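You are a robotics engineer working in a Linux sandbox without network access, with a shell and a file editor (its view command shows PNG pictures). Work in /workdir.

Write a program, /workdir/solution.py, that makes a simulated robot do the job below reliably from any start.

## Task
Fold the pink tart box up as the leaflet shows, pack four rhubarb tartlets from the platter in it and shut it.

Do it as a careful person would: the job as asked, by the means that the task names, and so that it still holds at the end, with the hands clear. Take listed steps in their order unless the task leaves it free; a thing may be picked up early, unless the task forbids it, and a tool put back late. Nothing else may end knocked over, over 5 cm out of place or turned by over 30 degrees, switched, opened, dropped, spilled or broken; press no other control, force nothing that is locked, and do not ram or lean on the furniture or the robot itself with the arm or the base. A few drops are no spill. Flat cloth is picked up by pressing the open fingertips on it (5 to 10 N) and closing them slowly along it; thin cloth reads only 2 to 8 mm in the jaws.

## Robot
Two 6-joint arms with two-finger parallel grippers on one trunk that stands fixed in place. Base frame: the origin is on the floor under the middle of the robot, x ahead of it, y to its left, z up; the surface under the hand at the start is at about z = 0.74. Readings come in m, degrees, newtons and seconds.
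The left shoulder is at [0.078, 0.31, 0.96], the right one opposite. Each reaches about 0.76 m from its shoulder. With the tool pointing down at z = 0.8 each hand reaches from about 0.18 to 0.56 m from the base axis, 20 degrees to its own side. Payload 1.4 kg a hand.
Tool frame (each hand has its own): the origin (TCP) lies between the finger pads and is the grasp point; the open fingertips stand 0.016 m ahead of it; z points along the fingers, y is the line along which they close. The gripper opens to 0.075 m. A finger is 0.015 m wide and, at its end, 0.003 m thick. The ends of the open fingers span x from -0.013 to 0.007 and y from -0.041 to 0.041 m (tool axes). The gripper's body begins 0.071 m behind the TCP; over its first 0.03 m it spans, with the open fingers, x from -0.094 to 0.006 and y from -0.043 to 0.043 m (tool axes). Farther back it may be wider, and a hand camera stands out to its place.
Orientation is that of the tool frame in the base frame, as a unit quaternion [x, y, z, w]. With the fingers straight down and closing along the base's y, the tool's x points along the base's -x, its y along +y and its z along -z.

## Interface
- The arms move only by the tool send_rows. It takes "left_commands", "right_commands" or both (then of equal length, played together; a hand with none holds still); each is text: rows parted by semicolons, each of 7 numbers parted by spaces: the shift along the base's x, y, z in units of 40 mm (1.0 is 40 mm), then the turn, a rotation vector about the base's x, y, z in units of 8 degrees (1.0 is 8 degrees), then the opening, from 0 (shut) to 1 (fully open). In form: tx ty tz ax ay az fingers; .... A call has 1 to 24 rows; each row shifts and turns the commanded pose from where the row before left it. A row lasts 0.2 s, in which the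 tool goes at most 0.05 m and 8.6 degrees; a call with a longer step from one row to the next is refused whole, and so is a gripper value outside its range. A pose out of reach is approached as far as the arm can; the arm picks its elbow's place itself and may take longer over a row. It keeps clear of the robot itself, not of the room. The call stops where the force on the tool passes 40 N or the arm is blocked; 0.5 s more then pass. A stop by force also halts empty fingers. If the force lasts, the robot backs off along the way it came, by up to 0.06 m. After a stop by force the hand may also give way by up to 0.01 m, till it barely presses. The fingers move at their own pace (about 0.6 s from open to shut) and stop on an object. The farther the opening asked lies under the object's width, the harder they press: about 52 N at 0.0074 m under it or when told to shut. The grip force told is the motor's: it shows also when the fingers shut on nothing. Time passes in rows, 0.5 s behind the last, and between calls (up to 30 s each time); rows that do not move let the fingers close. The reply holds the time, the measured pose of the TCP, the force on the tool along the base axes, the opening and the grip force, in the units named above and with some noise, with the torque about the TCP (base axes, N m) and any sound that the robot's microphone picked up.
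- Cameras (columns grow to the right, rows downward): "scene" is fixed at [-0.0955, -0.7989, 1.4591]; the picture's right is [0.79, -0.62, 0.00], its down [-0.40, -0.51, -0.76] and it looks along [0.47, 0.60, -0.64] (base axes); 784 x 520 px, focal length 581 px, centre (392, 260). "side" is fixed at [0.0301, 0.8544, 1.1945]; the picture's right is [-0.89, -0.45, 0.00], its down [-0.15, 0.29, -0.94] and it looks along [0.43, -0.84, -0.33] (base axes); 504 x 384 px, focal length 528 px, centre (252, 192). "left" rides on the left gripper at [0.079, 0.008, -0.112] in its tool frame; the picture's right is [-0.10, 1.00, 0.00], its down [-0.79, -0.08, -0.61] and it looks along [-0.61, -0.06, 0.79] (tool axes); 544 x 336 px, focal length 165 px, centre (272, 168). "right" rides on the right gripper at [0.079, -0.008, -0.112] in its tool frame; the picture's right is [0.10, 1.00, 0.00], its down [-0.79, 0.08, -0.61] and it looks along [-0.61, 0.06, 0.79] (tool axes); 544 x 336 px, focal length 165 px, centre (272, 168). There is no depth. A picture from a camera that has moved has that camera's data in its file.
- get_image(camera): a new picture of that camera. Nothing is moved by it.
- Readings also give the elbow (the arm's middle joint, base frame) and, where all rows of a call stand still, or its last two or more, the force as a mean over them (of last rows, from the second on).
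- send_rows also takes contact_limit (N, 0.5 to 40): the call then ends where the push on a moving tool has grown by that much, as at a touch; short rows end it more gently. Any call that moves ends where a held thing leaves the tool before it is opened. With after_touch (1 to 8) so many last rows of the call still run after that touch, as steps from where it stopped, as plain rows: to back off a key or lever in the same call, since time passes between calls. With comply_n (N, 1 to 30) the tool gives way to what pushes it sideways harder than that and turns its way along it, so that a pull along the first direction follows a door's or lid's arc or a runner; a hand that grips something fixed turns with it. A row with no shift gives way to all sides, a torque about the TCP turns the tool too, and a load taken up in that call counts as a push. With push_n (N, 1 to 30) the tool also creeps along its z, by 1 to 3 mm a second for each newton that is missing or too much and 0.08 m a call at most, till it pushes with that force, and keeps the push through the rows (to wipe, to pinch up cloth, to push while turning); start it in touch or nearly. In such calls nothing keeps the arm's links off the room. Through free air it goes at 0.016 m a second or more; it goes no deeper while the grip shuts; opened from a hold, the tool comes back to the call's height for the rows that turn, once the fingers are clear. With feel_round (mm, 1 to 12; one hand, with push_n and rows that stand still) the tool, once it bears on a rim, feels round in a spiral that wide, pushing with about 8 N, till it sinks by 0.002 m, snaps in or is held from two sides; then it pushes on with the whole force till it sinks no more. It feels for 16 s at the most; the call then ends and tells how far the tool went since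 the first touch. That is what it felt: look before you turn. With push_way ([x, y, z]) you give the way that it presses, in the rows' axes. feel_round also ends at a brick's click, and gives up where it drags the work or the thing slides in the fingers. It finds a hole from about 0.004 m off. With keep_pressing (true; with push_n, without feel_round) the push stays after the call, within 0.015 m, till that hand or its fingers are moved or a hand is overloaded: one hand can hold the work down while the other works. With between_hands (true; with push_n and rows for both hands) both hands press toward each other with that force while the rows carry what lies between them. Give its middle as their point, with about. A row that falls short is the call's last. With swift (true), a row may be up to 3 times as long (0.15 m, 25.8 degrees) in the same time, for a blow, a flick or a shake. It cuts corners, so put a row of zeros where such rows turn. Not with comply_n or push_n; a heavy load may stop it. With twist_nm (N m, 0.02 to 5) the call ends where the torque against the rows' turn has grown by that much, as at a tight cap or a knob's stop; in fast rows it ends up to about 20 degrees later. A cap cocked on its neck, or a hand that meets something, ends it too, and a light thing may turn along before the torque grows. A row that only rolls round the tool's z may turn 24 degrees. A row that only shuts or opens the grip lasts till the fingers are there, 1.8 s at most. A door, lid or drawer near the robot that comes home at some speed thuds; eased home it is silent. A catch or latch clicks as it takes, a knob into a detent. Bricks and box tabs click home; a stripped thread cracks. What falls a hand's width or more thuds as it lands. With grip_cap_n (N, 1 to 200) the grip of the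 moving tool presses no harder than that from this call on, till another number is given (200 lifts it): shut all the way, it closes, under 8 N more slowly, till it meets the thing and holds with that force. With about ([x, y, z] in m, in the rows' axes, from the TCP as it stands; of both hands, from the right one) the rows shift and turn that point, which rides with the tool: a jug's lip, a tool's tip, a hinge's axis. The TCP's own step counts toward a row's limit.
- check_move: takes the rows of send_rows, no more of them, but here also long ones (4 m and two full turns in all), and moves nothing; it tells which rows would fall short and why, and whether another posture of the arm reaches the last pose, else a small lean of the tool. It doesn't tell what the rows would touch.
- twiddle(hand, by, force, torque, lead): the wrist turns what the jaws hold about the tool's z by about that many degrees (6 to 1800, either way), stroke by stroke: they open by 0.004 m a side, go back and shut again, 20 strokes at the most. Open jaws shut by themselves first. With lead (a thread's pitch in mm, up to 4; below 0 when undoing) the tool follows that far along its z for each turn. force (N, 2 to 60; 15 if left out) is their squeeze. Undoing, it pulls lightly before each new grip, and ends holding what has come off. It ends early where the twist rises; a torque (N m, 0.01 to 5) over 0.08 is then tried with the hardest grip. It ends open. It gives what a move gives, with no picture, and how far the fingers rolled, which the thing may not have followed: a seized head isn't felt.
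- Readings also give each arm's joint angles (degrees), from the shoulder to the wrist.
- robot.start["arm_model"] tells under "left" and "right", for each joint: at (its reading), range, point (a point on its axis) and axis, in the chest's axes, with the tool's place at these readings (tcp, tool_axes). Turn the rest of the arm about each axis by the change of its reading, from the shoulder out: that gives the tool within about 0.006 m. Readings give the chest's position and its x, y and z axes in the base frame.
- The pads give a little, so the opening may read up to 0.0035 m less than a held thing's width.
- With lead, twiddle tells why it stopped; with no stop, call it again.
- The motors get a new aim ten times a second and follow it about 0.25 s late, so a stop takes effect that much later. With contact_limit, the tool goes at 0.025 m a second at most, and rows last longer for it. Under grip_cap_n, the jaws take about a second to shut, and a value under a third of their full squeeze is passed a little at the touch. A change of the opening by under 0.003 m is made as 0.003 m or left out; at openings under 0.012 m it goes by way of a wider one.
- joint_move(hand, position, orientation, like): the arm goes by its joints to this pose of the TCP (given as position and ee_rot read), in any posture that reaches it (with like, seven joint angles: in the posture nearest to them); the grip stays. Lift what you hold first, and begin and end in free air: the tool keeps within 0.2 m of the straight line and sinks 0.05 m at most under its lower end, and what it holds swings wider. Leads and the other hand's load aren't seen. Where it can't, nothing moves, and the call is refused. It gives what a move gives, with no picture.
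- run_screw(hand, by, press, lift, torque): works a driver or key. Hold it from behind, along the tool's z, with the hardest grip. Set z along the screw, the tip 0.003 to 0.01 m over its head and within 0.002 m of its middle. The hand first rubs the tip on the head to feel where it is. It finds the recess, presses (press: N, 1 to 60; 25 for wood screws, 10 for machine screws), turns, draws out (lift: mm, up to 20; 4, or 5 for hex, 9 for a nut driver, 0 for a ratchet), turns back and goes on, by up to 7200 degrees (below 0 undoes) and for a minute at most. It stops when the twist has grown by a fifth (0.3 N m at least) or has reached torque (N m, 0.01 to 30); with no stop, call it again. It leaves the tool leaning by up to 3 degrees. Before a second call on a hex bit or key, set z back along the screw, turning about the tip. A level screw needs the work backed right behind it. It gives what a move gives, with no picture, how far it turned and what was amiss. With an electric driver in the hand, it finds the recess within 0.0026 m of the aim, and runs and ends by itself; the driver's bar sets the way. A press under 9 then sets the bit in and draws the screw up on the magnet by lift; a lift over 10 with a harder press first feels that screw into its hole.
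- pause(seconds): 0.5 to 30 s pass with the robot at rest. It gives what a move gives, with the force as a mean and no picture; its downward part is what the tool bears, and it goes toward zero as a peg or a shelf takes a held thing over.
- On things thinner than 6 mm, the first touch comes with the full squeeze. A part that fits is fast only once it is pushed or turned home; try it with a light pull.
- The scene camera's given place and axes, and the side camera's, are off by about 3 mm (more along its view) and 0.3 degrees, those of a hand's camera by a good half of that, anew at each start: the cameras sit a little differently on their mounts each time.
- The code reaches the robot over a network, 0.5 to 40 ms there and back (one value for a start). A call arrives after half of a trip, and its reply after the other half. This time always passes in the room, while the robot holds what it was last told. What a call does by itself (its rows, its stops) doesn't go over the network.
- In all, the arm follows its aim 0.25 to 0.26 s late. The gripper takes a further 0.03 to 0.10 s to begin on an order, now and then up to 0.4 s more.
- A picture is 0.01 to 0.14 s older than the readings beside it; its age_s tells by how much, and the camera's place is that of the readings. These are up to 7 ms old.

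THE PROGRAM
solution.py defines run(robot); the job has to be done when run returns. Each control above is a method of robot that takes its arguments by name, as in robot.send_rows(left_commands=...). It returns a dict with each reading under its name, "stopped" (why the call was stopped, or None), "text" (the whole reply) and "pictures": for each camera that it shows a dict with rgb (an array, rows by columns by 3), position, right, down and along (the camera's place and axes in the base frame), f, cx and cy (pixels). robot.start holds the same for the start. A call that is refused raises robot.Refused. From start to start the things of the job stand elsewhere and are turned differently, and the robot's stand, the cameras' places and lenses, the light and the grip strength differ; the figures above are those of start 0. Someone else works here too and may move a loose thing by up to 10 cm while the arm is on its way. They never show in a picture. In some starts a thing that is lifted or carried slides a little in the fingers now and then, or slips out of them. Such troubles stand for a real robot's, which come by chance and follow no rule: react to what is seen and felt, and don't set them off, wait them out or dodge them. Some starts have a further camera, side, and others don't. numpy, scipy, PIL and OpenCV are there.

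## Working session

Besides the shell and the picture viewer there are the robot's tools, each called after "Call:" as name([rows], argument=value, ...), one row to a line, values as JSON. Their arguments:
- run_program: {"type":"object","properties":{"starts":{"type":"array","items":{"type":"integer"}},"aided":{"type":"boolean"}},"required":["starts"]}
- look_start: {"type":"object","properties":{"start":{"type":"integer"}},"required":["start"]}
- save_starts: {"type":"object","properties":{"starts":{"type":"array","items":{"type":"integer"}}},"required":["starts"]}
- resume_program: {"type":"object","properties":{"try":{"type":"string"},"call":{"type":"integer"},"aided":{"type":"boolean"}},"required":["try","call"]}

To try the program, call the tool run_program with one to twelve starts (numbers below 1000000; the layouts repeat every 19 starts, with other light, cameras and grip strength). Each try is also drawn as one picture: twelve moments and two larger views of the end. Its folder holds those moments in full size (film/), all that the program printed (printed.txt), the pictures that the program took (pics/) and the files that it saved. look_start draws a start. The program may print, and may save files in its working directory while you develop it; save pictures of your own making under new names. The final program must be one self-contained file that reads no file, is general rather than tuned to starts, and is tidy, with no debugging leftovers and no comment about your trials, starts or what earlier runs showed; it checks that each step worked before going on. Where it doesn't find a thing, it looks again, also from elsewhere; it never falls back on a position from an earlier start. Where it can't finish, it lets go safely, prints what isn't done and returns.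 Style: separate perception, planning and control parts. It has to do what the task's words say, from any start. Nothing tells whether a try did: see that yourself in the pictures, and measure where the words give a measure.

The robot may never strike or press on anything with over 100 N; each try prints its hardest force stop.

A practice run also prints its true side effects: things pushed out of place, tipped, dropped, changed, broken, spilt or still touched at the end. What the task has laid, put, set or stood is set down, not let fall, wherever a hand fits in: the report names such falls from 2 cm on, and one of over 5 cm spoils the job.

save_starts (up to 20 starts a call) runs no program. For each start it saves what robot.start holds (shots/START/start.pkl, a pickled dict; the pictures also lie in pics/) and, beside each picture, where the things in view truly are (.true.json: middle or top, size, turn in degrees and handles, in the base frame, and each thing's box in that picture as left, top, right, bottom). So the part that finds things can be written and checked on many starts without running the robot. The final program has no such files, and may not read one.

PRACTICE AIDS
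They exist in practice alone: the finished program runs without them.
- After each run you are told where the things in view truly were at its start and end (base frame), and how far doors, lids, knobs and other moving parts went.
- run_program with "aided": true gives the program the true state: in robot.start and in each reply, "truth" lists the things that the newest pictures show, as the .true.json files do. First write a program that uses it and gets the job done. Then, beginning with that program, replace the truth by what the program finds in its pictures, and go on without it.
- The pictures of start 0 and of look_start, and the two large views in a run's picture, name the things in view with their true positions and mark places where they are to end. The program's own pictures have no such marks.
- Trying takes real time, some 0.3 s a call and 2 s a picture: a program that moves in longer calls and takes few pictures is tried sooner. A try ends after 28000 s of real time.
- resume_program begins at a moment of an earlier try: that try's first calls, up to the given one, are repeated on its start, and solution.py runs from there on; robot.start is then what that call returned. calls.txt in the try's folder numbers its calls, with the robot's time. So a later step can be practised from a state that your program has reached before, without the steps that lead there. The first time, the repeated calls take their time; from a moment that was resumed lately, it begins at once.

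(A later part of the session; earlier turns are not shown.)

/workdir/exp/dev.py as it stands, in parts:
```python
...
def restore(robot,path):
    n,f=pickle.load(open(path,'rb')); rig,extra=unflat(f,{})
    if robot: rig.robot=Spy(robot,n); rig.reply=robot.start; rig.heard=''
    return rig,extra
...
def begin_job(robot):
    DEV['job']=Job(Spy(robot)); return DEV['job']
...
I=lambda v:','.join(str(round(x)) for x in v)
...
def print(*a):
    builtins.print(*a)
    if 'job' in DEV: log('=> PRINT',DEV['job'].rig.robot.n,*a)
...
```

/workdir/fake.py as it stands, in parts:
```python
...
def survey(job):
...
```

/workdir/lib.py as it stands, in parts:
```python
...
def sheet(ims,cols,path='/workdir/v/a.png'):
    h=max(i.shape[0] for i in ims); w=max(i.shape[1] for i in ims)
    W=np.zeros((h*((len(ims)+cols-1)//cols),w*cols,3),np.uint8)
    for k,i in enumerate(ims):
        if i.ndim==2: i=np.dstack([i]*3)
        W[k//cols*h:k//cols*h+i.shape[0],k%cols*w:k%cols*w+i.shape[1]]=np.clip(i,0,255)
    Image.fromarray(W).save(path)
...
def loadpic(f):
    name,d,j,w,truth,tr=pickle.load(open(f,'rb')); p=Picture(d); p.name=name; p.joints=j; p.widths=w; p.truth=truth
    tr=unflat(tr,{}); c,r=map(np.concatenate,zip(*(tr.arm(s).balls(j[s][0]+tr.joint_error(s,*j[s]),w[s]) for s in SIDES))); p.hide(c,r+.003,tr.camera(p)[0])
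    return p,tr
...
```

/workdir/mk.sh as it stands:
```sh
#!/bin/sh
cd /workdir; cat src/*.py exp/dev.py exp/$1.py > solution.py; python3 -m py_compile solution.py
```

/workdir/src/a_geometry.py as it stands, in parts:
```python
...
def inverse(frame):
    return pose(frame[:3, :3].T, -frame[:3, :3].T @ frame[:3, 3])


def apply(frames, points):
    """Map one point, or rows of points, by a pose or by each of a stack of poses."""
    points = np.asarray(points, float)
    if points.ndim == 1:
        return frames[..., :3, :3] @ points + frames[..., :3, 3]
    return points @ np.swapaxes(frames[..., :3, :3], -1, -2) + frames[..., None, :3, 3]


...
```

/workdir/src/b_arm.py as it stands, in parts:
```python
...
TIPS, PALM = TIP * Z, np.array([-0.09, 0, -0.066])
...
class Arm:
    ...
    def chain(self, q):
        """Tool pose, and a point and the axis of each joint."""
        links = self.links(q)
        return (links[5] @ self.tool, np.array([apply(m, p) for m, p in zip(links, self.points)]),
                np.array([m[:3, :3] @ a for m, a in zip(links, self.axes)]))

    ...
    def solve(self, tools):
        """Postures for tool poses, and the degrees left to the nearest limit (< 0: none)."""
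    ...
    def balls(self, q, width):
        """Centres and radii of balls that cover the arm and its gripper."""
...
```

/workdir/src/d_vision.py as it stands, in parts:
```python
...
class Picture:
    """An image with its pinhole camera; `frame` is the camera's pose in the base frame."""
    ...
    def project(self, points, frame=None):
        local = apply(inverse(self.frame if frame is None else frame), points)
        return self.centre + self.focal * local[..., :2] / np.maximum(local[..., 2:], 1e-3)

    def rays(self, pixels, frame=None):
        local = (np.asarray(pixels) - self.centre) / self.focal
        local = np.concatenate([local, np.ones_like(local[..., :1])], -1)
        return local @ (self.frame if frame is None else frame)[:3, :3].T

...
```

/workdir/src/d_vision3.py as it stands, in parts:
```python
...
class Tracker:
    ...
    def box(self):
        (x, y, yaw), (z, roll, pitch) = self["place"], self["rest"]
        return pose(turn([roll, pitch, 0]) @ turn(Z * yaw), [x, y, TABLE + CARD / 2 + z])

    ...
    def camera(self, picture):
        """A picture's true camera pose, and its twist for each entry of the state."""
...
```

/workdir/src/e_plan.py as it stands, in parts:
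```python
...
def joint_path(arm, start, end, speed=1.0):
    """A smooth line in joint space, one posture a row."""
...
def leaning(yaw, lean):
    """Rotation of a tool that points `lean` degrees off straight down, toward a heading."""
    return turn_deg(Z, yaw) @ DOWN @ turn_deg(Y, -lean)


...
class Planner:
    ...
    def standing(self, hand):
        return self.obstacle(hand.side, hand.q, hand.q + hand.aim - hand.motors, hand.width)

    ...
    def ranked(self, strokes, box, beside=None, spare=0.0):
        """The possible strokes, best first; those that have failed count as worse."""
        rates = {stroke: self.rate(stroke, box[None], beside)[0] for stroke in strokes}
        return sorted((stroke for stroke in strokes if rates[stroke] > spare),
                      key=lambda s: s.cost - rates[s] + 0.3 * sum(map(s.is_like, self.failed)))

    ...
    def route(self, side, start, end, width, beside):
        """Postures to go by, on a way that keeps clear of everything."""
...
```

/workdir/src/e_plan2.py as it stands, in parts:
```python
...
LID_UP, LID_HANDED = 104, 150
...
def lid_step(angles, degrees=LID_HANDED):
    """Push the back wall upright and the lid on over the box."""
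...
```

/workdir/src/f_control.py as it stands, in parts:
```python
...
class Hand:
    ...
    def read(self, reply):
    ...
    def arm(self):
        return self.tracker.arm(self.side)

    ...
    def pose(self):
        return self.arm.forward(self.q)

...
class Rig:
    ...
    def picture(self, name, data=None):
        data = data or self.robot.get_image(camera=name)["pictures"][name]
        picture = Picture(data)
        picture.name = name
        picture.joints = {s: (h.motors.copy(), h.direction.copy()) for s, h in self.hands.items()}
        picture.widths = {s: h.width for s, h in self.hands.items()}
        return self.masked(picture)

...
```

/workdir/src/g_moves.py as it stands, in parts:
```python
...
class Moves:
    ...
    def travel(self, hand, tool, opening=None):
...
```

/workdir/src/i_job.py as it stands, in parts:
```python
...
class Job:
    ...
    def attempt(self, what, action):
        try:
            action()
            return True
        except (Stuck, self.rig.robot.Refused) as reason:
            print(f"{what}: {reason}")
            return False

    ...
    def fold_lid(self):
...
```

```bash
cd /workdir && cat > t40.py <<'EOF'
exec(open('lib.py').read())
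for S,n,cost in ((3,405,.3),(18,402,.4),(7,436,.1)):
    rig,job=restore(None,f'runs/087_start{S}/fold_lid.ck'); job.planner.random=np.random.default_rng(0)
    p,tr=loadpic(sorted(glob.glob(f'runs/087_start{S}/p{n:04d}*'))[0])
    job.tracker.belief=tr.belief; tr=job.tracker
    for s,h in rig.hands.items(): h.motors,h.direction=p.joints[s]; h.aim=h.motors.copy(); h.goal=h.q; h.width=p.widths[s]
    st=lid_step(tr.angles,LID_UP)
    ss=job.planner.ranked(st.strokes,tr.box,job.planner.standing(rig.hands['left']))
    s=ss[0]; h=rig.hands['right']; arm=h.arm
    print(S,s.yaw,s.lean,s.roll,s.cost,'edge',job.table.edge)
    q,m=arm.solve(tr.box@s.tools)
    print(np.degrees(h.q).round(),np.degrees(q[:3]).round(),m[:3])
    stops=job.planner.route('right',h.q,q[0],.05,job.planner.standing(rig.hands['left']))
    path=[x for a,b in zip([h.q,*stops],stops) for x in joint_path(arm,a,b)]
    print(len(stops),len(path))
    for k,x in enumerate(path):
        if k%2==0:
            c,r=arm.balls(x,0); T,pts,ax=arm.chain(x)
            print(k,I(np.degrees(x)),'tip',I(apply(inverse(tr.box)@T,TIPS)*1e3),'elbow',I(pts[2]*1e3),'knuckle',I(pts[3]*1e3),'wr',I(pts[4]*1e3))
EOF
python3 t40.py
```

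```text
3 40 60 70 0.3 edge 0.29200000000000015
[-22.  18.  94.  54.  87. -30.] [[-60.  50.  92.  66.  36. -52.]
 [-53.  50. 101.  47.  33. -40.]
 [-51.  41. 105.  50.  32. -38.]] [21.0958 30.7496 30.3842]
3 20
0 -25,18,94,55,86,-31 tip -19,-298,181 elbow 149,-341,1210 knuckle 377,-445,1181 wr 430,-468,1120
2 -36,19,90,58,82,-34 tip -58,-351,190 elbow 142,-361,1208 knuckle 346,-509,1191 wr 392,-541,1128
4 -40,19,89,59,81,-35 tip -74,-368,193 elbow 139,-368,1208 knuckle 332,-530,1194 wr 375,-565,1131
6 -45,23,88,61,74,-37 tip -84,-370,169 elbow 146,-387,1201 knuckle 324,-563,1169 wr 360,-597,1101
8 -51,29,88,63,64,-40 tip -97,-371,142 elbow 151,-414,1189 knuckle 307,-605,1134 wr 334,-636,1061
10 -57,35,87,64,55,-43 tip -109,-372,122 elbow 150,-443,1175 knuckle 281,-644,1097 wr 300,-670,1020
12 -64,41,87,66,45,-46 tip -120,-376,107 elbow 144,-470,1159 knuckle 249,-677,1059 wr 260,-696,978
14 -66,43,87,67,42,-47 tip -125,-378,103 elbow 140,-480,1153 knuckle 236,-687,1045 wr 245,-703,963
16 -63,46,89,66,39,-49 tip -111,-350,81 elbow 154,-487,1141 knuckle 254,-678,1010 wr 260,-686,926
18 -61,50,92,66,36,-52 tip -100,-320,61 elbow 168,-492,1129 knuckle 269,-665,975 wr 271,-665,891
18 40 50 90 0.4 edge 0.1920000000000001
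[-25.  14.  99.  52.  87. -27.] [[-63.  42. 105.  50.  43. -22.]
 [-55.  45. 111.  33.  41. -11.]
 [-54.  35. 114.  38.  41.  -9.]] [34.675  39.0056 38.7977]
3 21
0 -26,13,98,51,86,-28 tip 1,-296,196 elbow 122,-333,1221 knuckle 347,-441,1194 wr 403,-468,1136
2 -28,11,91,48,84,-28 tip 34,-325,250 elbow 111,-331,1223 knuckle 333,-450,1233 wr 397,-484,1189
4 -29,10,89,47,83,-28 tip 43,-335,272 elbow 108,-330,1224 knuckle 327,-453,1246 wr 392,-489,1208
6 -35,15,90,45,76,-27 tip 34,-359,231 elbow 124,-350,1218 knuckle 329,-496,1213 wr 388,-538,1169
8 -44,23,91,43,67,-26 tip 14,-387,180 elbow 138,-382,1207 knuckle 318,-554,1165 wr 366,-599,1113
10 -52,30,92,41,59,-24 tip -13,-410,133 elbow 144,-418,1193 knuckle 292,-607,1114 wr 329,-654,1055
12 -55,33,93,40,55,-24 tip -23,-416,118 elbow 143,-431,1187 knuckle 279,-623,1096 wr 312,-670,1035
14 -57,35,96,42,52,-23 tip -43,-393,95 elbow 144,-441,1181 knuckle 268,-630,1068 wr 295,-670,1000
16 -59,38,100,45,48,-23 tip -66,-360,73 elbow 144,-455,1172 knuckle 252,-635,1033 wr 271,-666,957
18 -62,41,103,49,44,-22 tip -87,-327,60 elbow 142,-469,1163 knuckle 234,-637,999 wr 245,-656,918
20 -63,42,105,50,43,-22 tip -93,-316,58 elbow 141,-474,1159 knuckle 227,-637,987 wr 235,-651,905
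7 20 60 90 0.1 edge 0.23600000000000013
[-20.  20.  92.  54.  88. -35.] [[-62.  44. 108.  39.  32. -12.]
 [-54.  46. 114.  17.  31.   4.]
 [-53.  36. 118.  22.  31.   6.]] [29.5743 28.9933 29.0515]
3 21
0 -23,20,91,54,86,-34 tip -22,-294,179 elbow 156,-342,1209 knuckle 388,-439,1179 wr 441,-460,1118
2 -35,20,90,55,82,-33 tip -65,-346,186 elbow 145,-362,1209 knuckle 352,-505,1185 wr 401,-537,1125
4 -39,20,89,55,81,-33 tip -82,-362,189 elbow 141,-369,1208 knuckle 337,-526,1188 wr 383,-562,1128
6 -43,23,91,53,74,-30 tip -90,-363,165 elbow 144,-383,1204 knuckle 325,-554,1163 wr 366,-592,1100
8 -49,27,93,51,65,-25 tip -101,-364,139 elbow 144,-404,1196 knuckle 303,-588,1130 wr 338,-627,1063
10 -56,30,95,49,56,-21 tip -112,-364,119 elbow 142,-426,1188 knuckle 276,-618,1096 wr 303,-656,1026
12 -62,34,98,47,46,-17 tip -125,-365,106 elbow 135,-447,1179 knuckle 243,-642,1062 wr 264,-679,989
14 -66,37,99,45,40,-14 tip -135,-366,100 elbow 127,-462,1171 knuckle 215,-657,1037 wr 232,-691,962
16 -66,38,101,44,38,-14 tip -131,-357,92 elbow 130,-467,1167 knuckle 216,-654,1022 wr 232,-686,947
18 -63,42,106,40,33,-13 tip -111,-315,68 elbow 145,-475,1156 knuckle 230,-634,980 wr 244,-659,901
20 -62,44,108,39,32,-12 tip -106,-300,60 elbow 151,-477,1152 knuckle 234,-626,966 wr 247,-648,886
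```

View /workdir/runs/087_start3/film/10_850s.png

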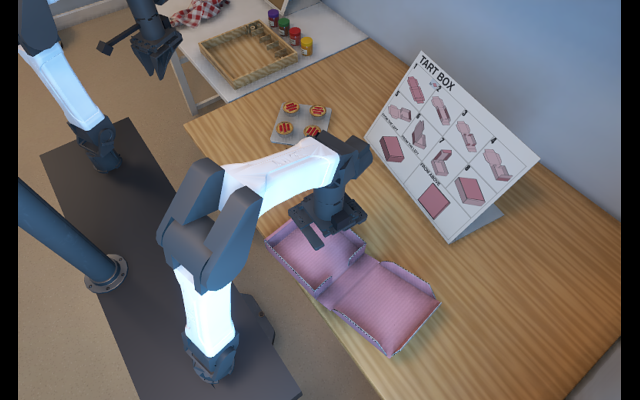

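```bash
cd /workdir && cat > t41.py <<'EOF'
exec(open('lib.py').read())
ims=[]
for S in range(20):
    f=f'shots/{S}/pics/000_side.png'
    fs=glob.glob(f'shots/{S}/pics/*side*.png')
    if fs:
        im=np.array(Image.open(fs[0]).convert('RGB')); im=(255*(im/255)**.7).astype('u1'); im=cv2.resize(im,None,fx=.85,fy=.85); cv2.putText(im,str(S),(5,25),0,.9,(255,255,0),2); ims.append(im)
print(len(ims)); sheet(ims,4)
EOF
python3 t41.py
```

```text
20
```

View /workdir/v/a.png

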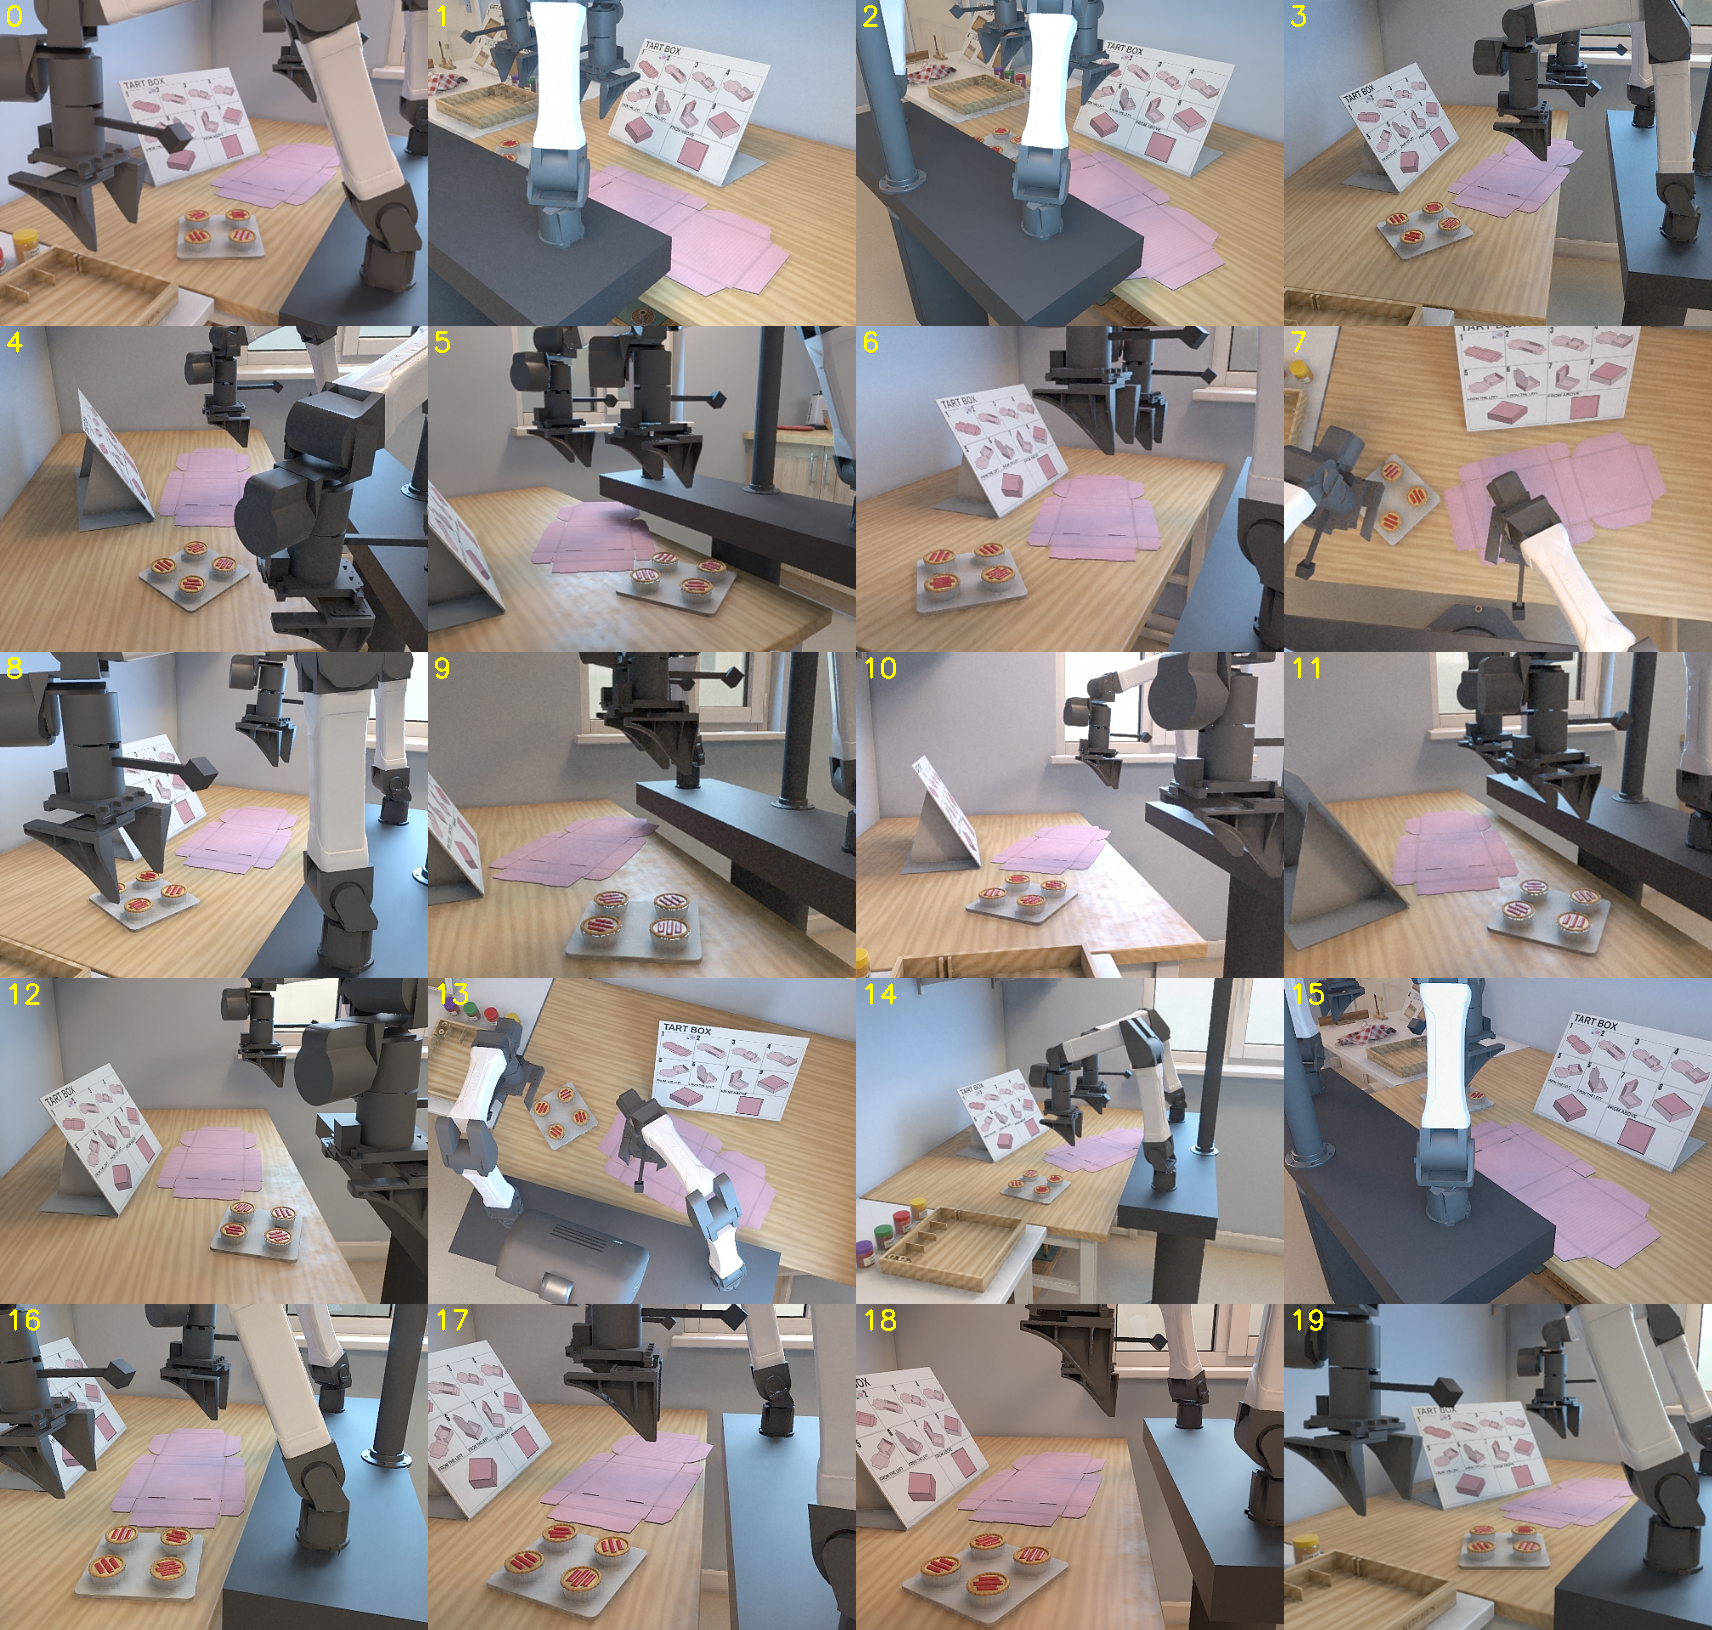

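```bash
cd /workdir && cat > t42.py <<'EOF'
exec(open('lib.py').read())
for S in range(20):
    st=pickle.load(open(f'shots/{S}/start.pkl','rb'))
    print(S,[np.round(st['pictures'][n]['position'],2) for n in ('scene','side')])
st=pickle.load(open(f'shots/3/start.pkl','rb')); p=Picture(st['pictures']['side'])
def bp(p,px,z):
    r=p.rays(np.array(px,float)); o=p.frame[:3,3]; return o+r*(z-o[2])/r[2]
print(bp(p,(np.array([1450-1284,105])/.85),.74), bp(p,(np.array([1590-1284,268])/.85),0))
st=pickle.load(open(f'shots/18/start.pkl','rb')); p=Picture(st['pictures']['side'])
print(bp(p,(np.array([1125-856,1438-1304])/.85),.74), bp(p,(np.array([1195-856,1597-1304])/.85),0))
st=pickle.load(open(f'shots/12/start.pkl','rb')); p=Picture(st['pictures']['side'])
print(bp(p,(np.array([265,1110-978])/.85),.74))
print(json.load(open(glob.glob('shots/3/pics/*scene*.true.json')[0]))['things'].__len__(), sorted({t['name'] for f in glob.glob('shots/3/pics/*.true.json') for t in json.load(open(f))['things']}))
EOF
python3 t42.py; cat runs/087_start3/printed.txt | tail
```

```text
0 [array([-0.1 , -0.8 ,  1.46]), array([0.03, 0.85, 1.19])]
1 [array([ 0.51, -0.65,  1.65]), array([-0.29, -0.76,  1.26])]
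2 [array([0.58, 0.33, 1.64]), array([-0.28, -0.73,  1.28])]
3 [array([ 0.15, -0.52,  1.61]), array([0.28, 1.06, 1.34])]
4 [array([-0.04, -0.84,  1.46]), array([0.5 , 0.91, 1.33])]
5 [array([-0.03, -0.81,  1.5 ]), array([0.73, 0.57, 1.06])]
6 [array([ 0.16, -0.63,  1.65]), array([0.09, 0.73, 1.13])]
7 [array([0.52, 0.64, 1.49]), array([ 0.22, -0.08,  1.82])]
8 [array([-0.08, -0.74,  1.57]), array([-0.01,  0.82,  1.21])]
9 [array([-0.19, -0.7 ,  1.38]), array([0.56, 0.75, 1.05])]
10 [array([-0.  , -0.76,  2.05]), array([0.64, 0.94, 1.09])]
11 [array([-0.02, -0.72,  1.45]), array([0.65, 0.73, 1.11])]
12 [array([0.21, 0.57, 1.67]), array([0.52, 0.86, 1.24])]
13 [array([ 0.57, -0.54,  1.61]), array([-0.02, -0.09,  2.1 ])]
14 [array([ 0.45, -0.68,  1.64]), array([0.01, 1.43, 1.41])]
15 [array([0.57, 0.66, 1.62]), array([-0.21, -0.73,  1.29])]
16 [array([ 0.14, -0.65,  1.55]), array([0.07, 0.82, 1.19])]
17 [array([-0.09, -0.89,  1.34]), array([0.2 , 0.59, 1.14])]
18 [array([0.53, 0.52, 1.61]), array([0.27, 0.84, 1.07])]
19 [array([0.4 , 0.68, 1.64]), array([-0.01,  0.86,  1.09])]
[ 0.8026 -0.7443  0.74  ] [ 0.1416 -0.6806  0.    ]
[ 0.1987 -0.6903  0.74  ] [-0.135  -0.8988  0.    ]
[ 0.2581 -0.8761  0.74  ]
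16 ['pink tart box', 'pink tart box back wall', 'pink tart box front wall', 'pink tart box inner wall', 'pink tart box inside', 'pink tart box lid', 'pink tart box right back ear', 'pink tart box right front ear', 'pink tart box right lid wing', 'pink tart box right side', 'pink tart box wall top', 'platter', 'rhubarb tartlet']
folding the near panel: the squeeze was stopped
raising the back wall: the right arm was stopped
raising the back wall: the right arm was stopped
raising the back wall: the right arm was stopped
raising the back wall: the right arm was stopped
backing off: it found no way there; nothing moved
raising the back wall: the right arm was stopped
raising the back wall: the right arm was stopped
UNFINISHED raising the back wall
```

```bash
cd /workdir && cat > t43.py <<'EOF'
exec(open('lib.py').read())
ims=[]
for S,n in ((18,'scene'),(18,'side'),(7,'scene'),(3,'side')):
    st=pickle.load(open(f'shots/{S}/start.pkl','rb')); p=Picture(st['pictures'][n])
    im=(255*(p.rgb/255)**.7).astype('u1'); sc=784/im.shape[1]; im=cv2.resize(im,None,fx=sc,fy=sc)
    for y,col in ((-.6,(255,0,0)),(-.7,(0,255,0)),(-.8,(0,0,255))):
        for z in (.74,):
            px=p.project(np.array([[x,y,z] for x in np.arange(0,.81,.1)]))*sc
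            for a in px: cv2.circle(im,tuple(a.astype(int)),2,col,-1)
    ims.append(im)
sheet(ims,2)
EOF
python3 t43.py
```

```text
(no output)
```

View /workdir/v/a.png

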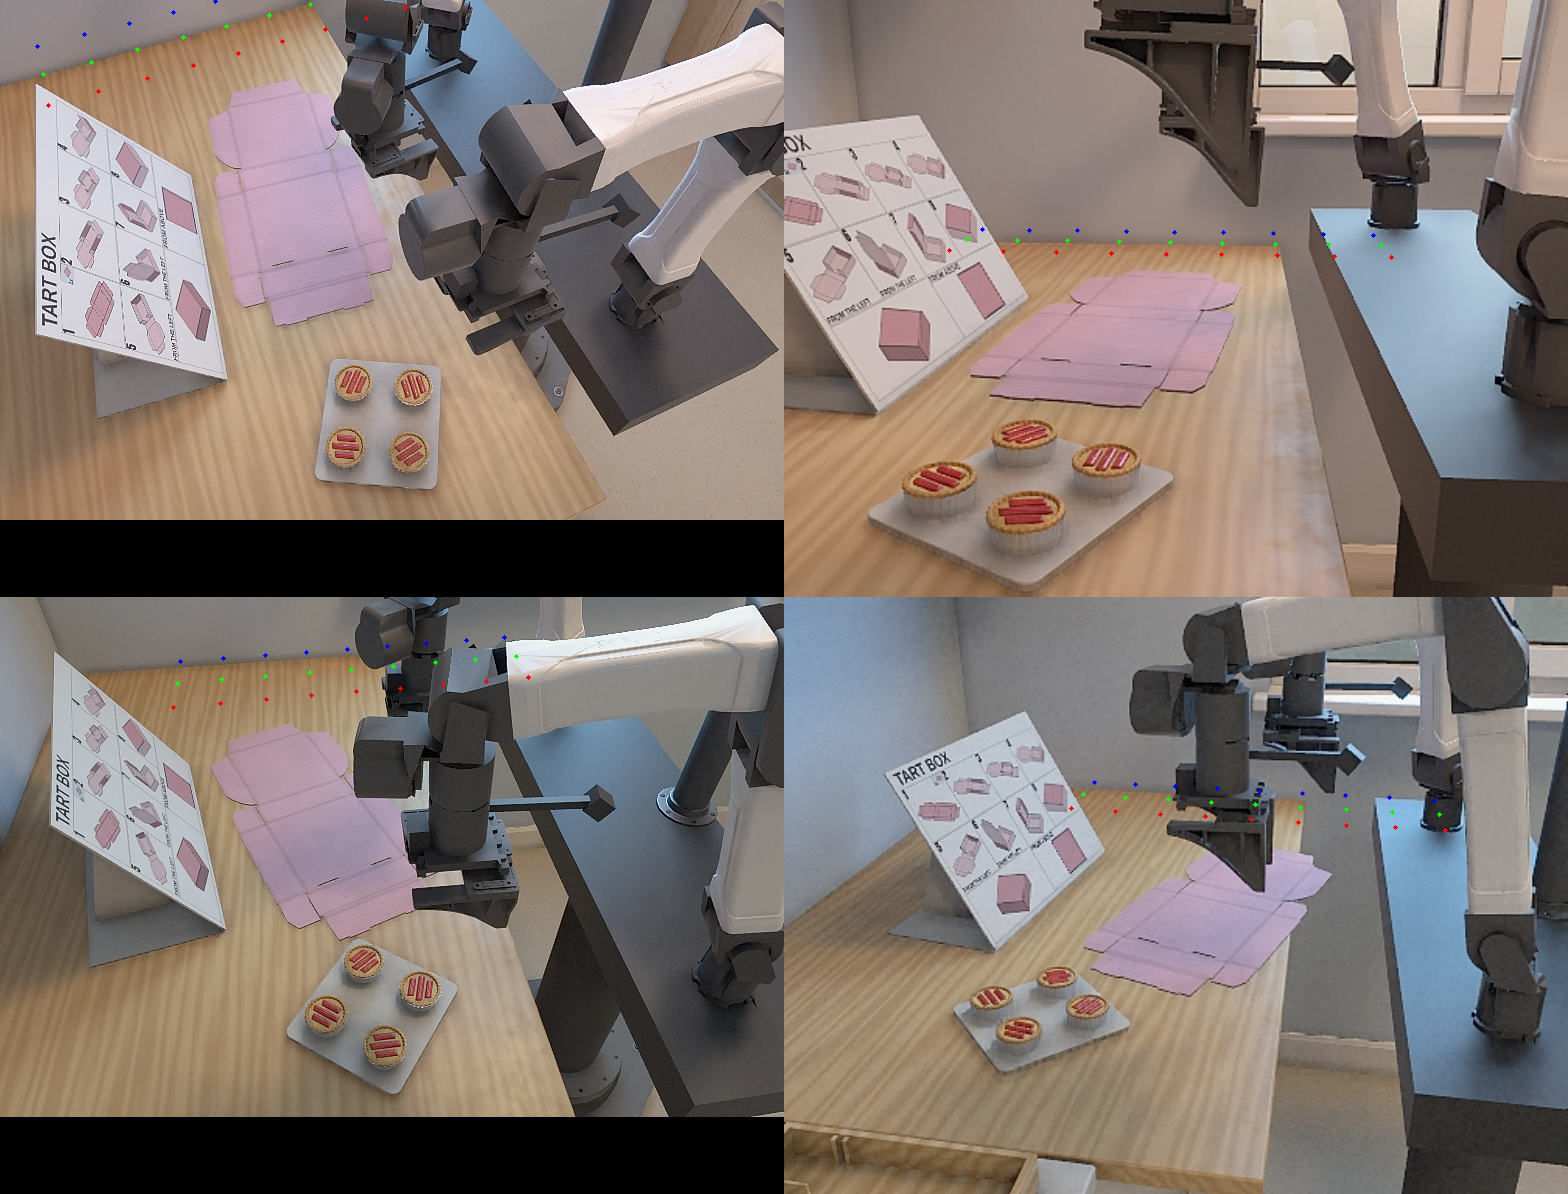

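```bash
cd /workdir && ls runs/087_start3/p00[0-3]*; cat > t44.py <<'EOF'
exec(open('lib.py').read())
ims=[]
for r in ('087_start3','087_start7','087_start18','087_start0'):
    n=pickle.load(open(f'runs/{r}/survey.ck','rb'))[0]
    rig,job=restore(None,f'runs/{r}/survey.ck')
    fs=[f for f in sorted(glob.glob(f'runs/{r}/p*_right.pk')) if int(f.split('/p')[-1][:4])<=n]
    for f in fs[1:4]:
        p,tr=loadpic(f); fr=job.tracker.camera(p)[0]
        im=(255*(p.rgb/255)**.7).astype('u1')
        for y,col in ((-.6,(255,0,0)),(-.7,(0,255,0)),(-.8,(0,0,255))):
            px=p.project(np.array([[x,y,.74] for x in np.arange(0.1,.71,.1)]),fr)
            for a in px: cv2.circle(im,tuple(np.clip(a,-99,999).astype(int)),2,col,-1)
        ims.append(im[::-1,::-1])
sheet(ims,3)
EOF
python3 t44.py
```

```text
runs/087_start3/p0003_left.pk
runs/087_start3/p0004_right.pk
runs/087_start3/p0005_scene.pk
runs/087_start3/p0006_side.pk
runs/087_start3/p0008_right.pk
runs/087_start3/p0011_right.pk
runs/087_start3/p0015_left.pk
runs/087_start3/p0017_left.pk
runs/087_start3/p0019_left.pk
runs/087_start3/p0020_right.pk
runs/087_start3/p0022_right.pk
runs/087_start3/p0033_left.pk
runs/087_start3/p0034_right.pk
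runs/087_start3/p0035_scene.pk
runs/087_start3/p0036_side.pk
runs/087_start3/p0038_right.pk
```

View /workdir/v/a.png

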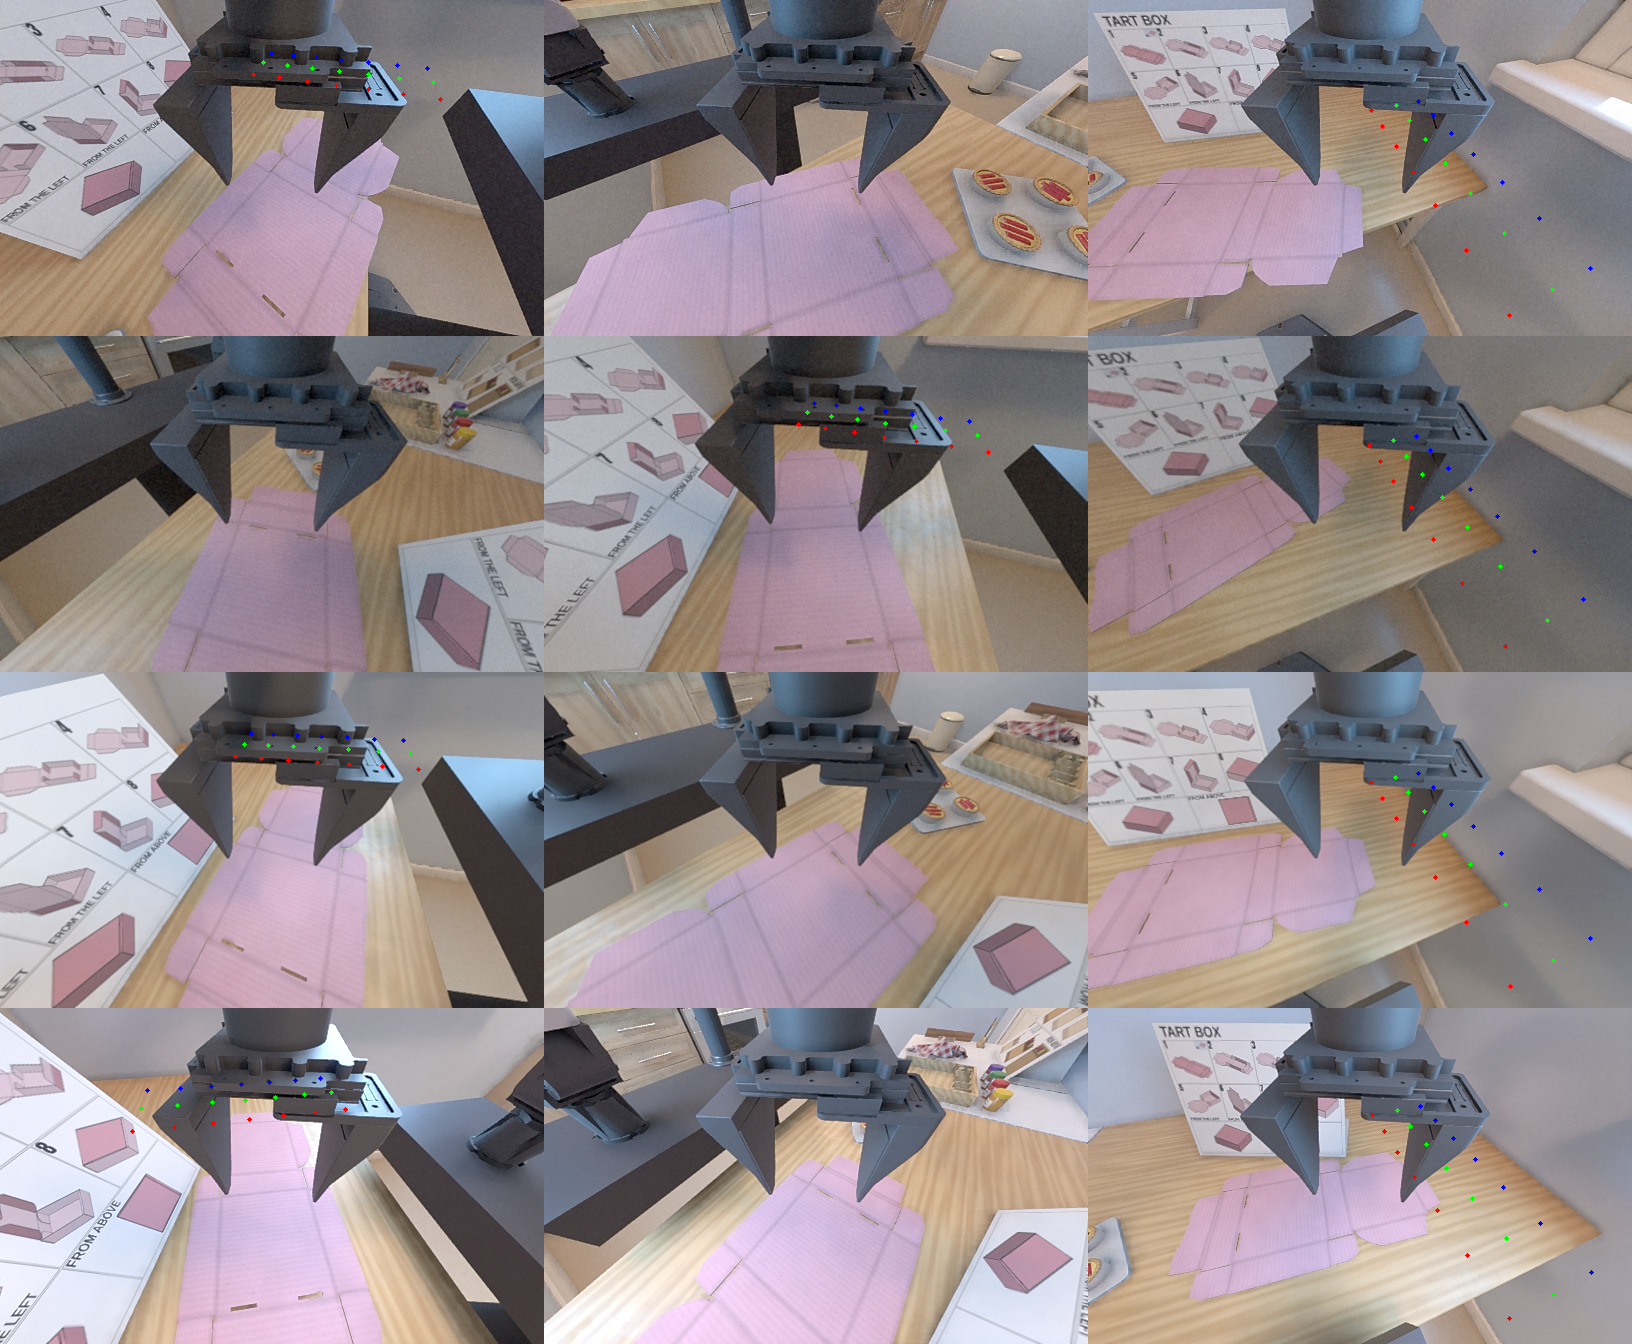

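```bash
cd /workdir && cat > t45.py <<'EOF'
exec(open('lib.py').read())
def yz(p,fr,px):
    r=p.rays(np.array(px,float),fr); return fr[1:3,3],r[1:3],fr[0,3],r[0]
ims=[]
for r,S,hp,sp in (('087_start18',18,[(424,113),(428,122)],[(1480-784,118),(1480-784,133)]),('087_start3',3,[(403,72),(408,80)],[(1380-784,697-597),(1380-784,712-597)])):
    rig,job=restore(None,f'runs/{r}/survey.ck')
    p,tr=loadpic(f'runs/{r}/p0020_right.pk' if S==3 else [f for f in sorted(glob.glob(f'runs/{r}/p*_right.pk'))][3]); fr=job.tracker.camera(p)[0]
    st=pickle.load(open(f'shots/{S}/start.pkl','rb')); q=Picture(st['pictures']['side'])
    for a,b in zip(hp,sp):
        o1,d1,x0,dx=yz(p,fr,(543-a[0],335-a[1])); o2,d2,_,_=yz(q,q.frame,np.array(b)/1.555)
        t=np.linalg.solve(np.c_[d1,-d2],o2-o1); print(S,'x',x0+t[0]*dx,'yz',o1+t[0]*d1)
    # skirting foot
    for px in ({18:[(345,275),(365,325)],3:[(330,270),(365,325)]}[S]):
        ray=p.rays(np.array((543-px[0],335-px[1]),float),fr); print('  floor',fr[:3,3]-ray*fr[2,3]/ray[2])
EOF
python3 t45.py
```

```text
18 x 0.2985401863903239 yz [-0.5934  0.9833]
18 x 0.30611238612237135 yz [-0.6374  0.9552]
  floor [ 0.1457 -0.808   0.    ]
  floor [-0.0589 -0.7796  0.    ]
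3 x 0.34000100799213506 yz [-0.5802  1.0126]
3 x 0.4114558549391386 yz [-0.712   0.9552]
  floor [ 0.195  -0.7439  0.    ]
  floor [-0.058  -0.7832  0.    ]
```

```bash
cd /workdir && cat > exp/e42.py <<'EOF'
def run(robot):
    job=begin_job(robot); job.survey(); rig=job.rig; h=rig.hands['right']
    for pos,yaw,lean in (((.3,-.42,.87),-75,10),((.3,-.42,1.08),-75,0),((.42,-.35,1.0),-110,10),((.25,-.40,1.0),-50,10)):
        job.attempt('go',lambda:job.folds.travel(h,pose(leaning(yaw,lean),pos)))
        rig.picture('right')
EOF
./mk.sh e42
```

```text
(no output)
```

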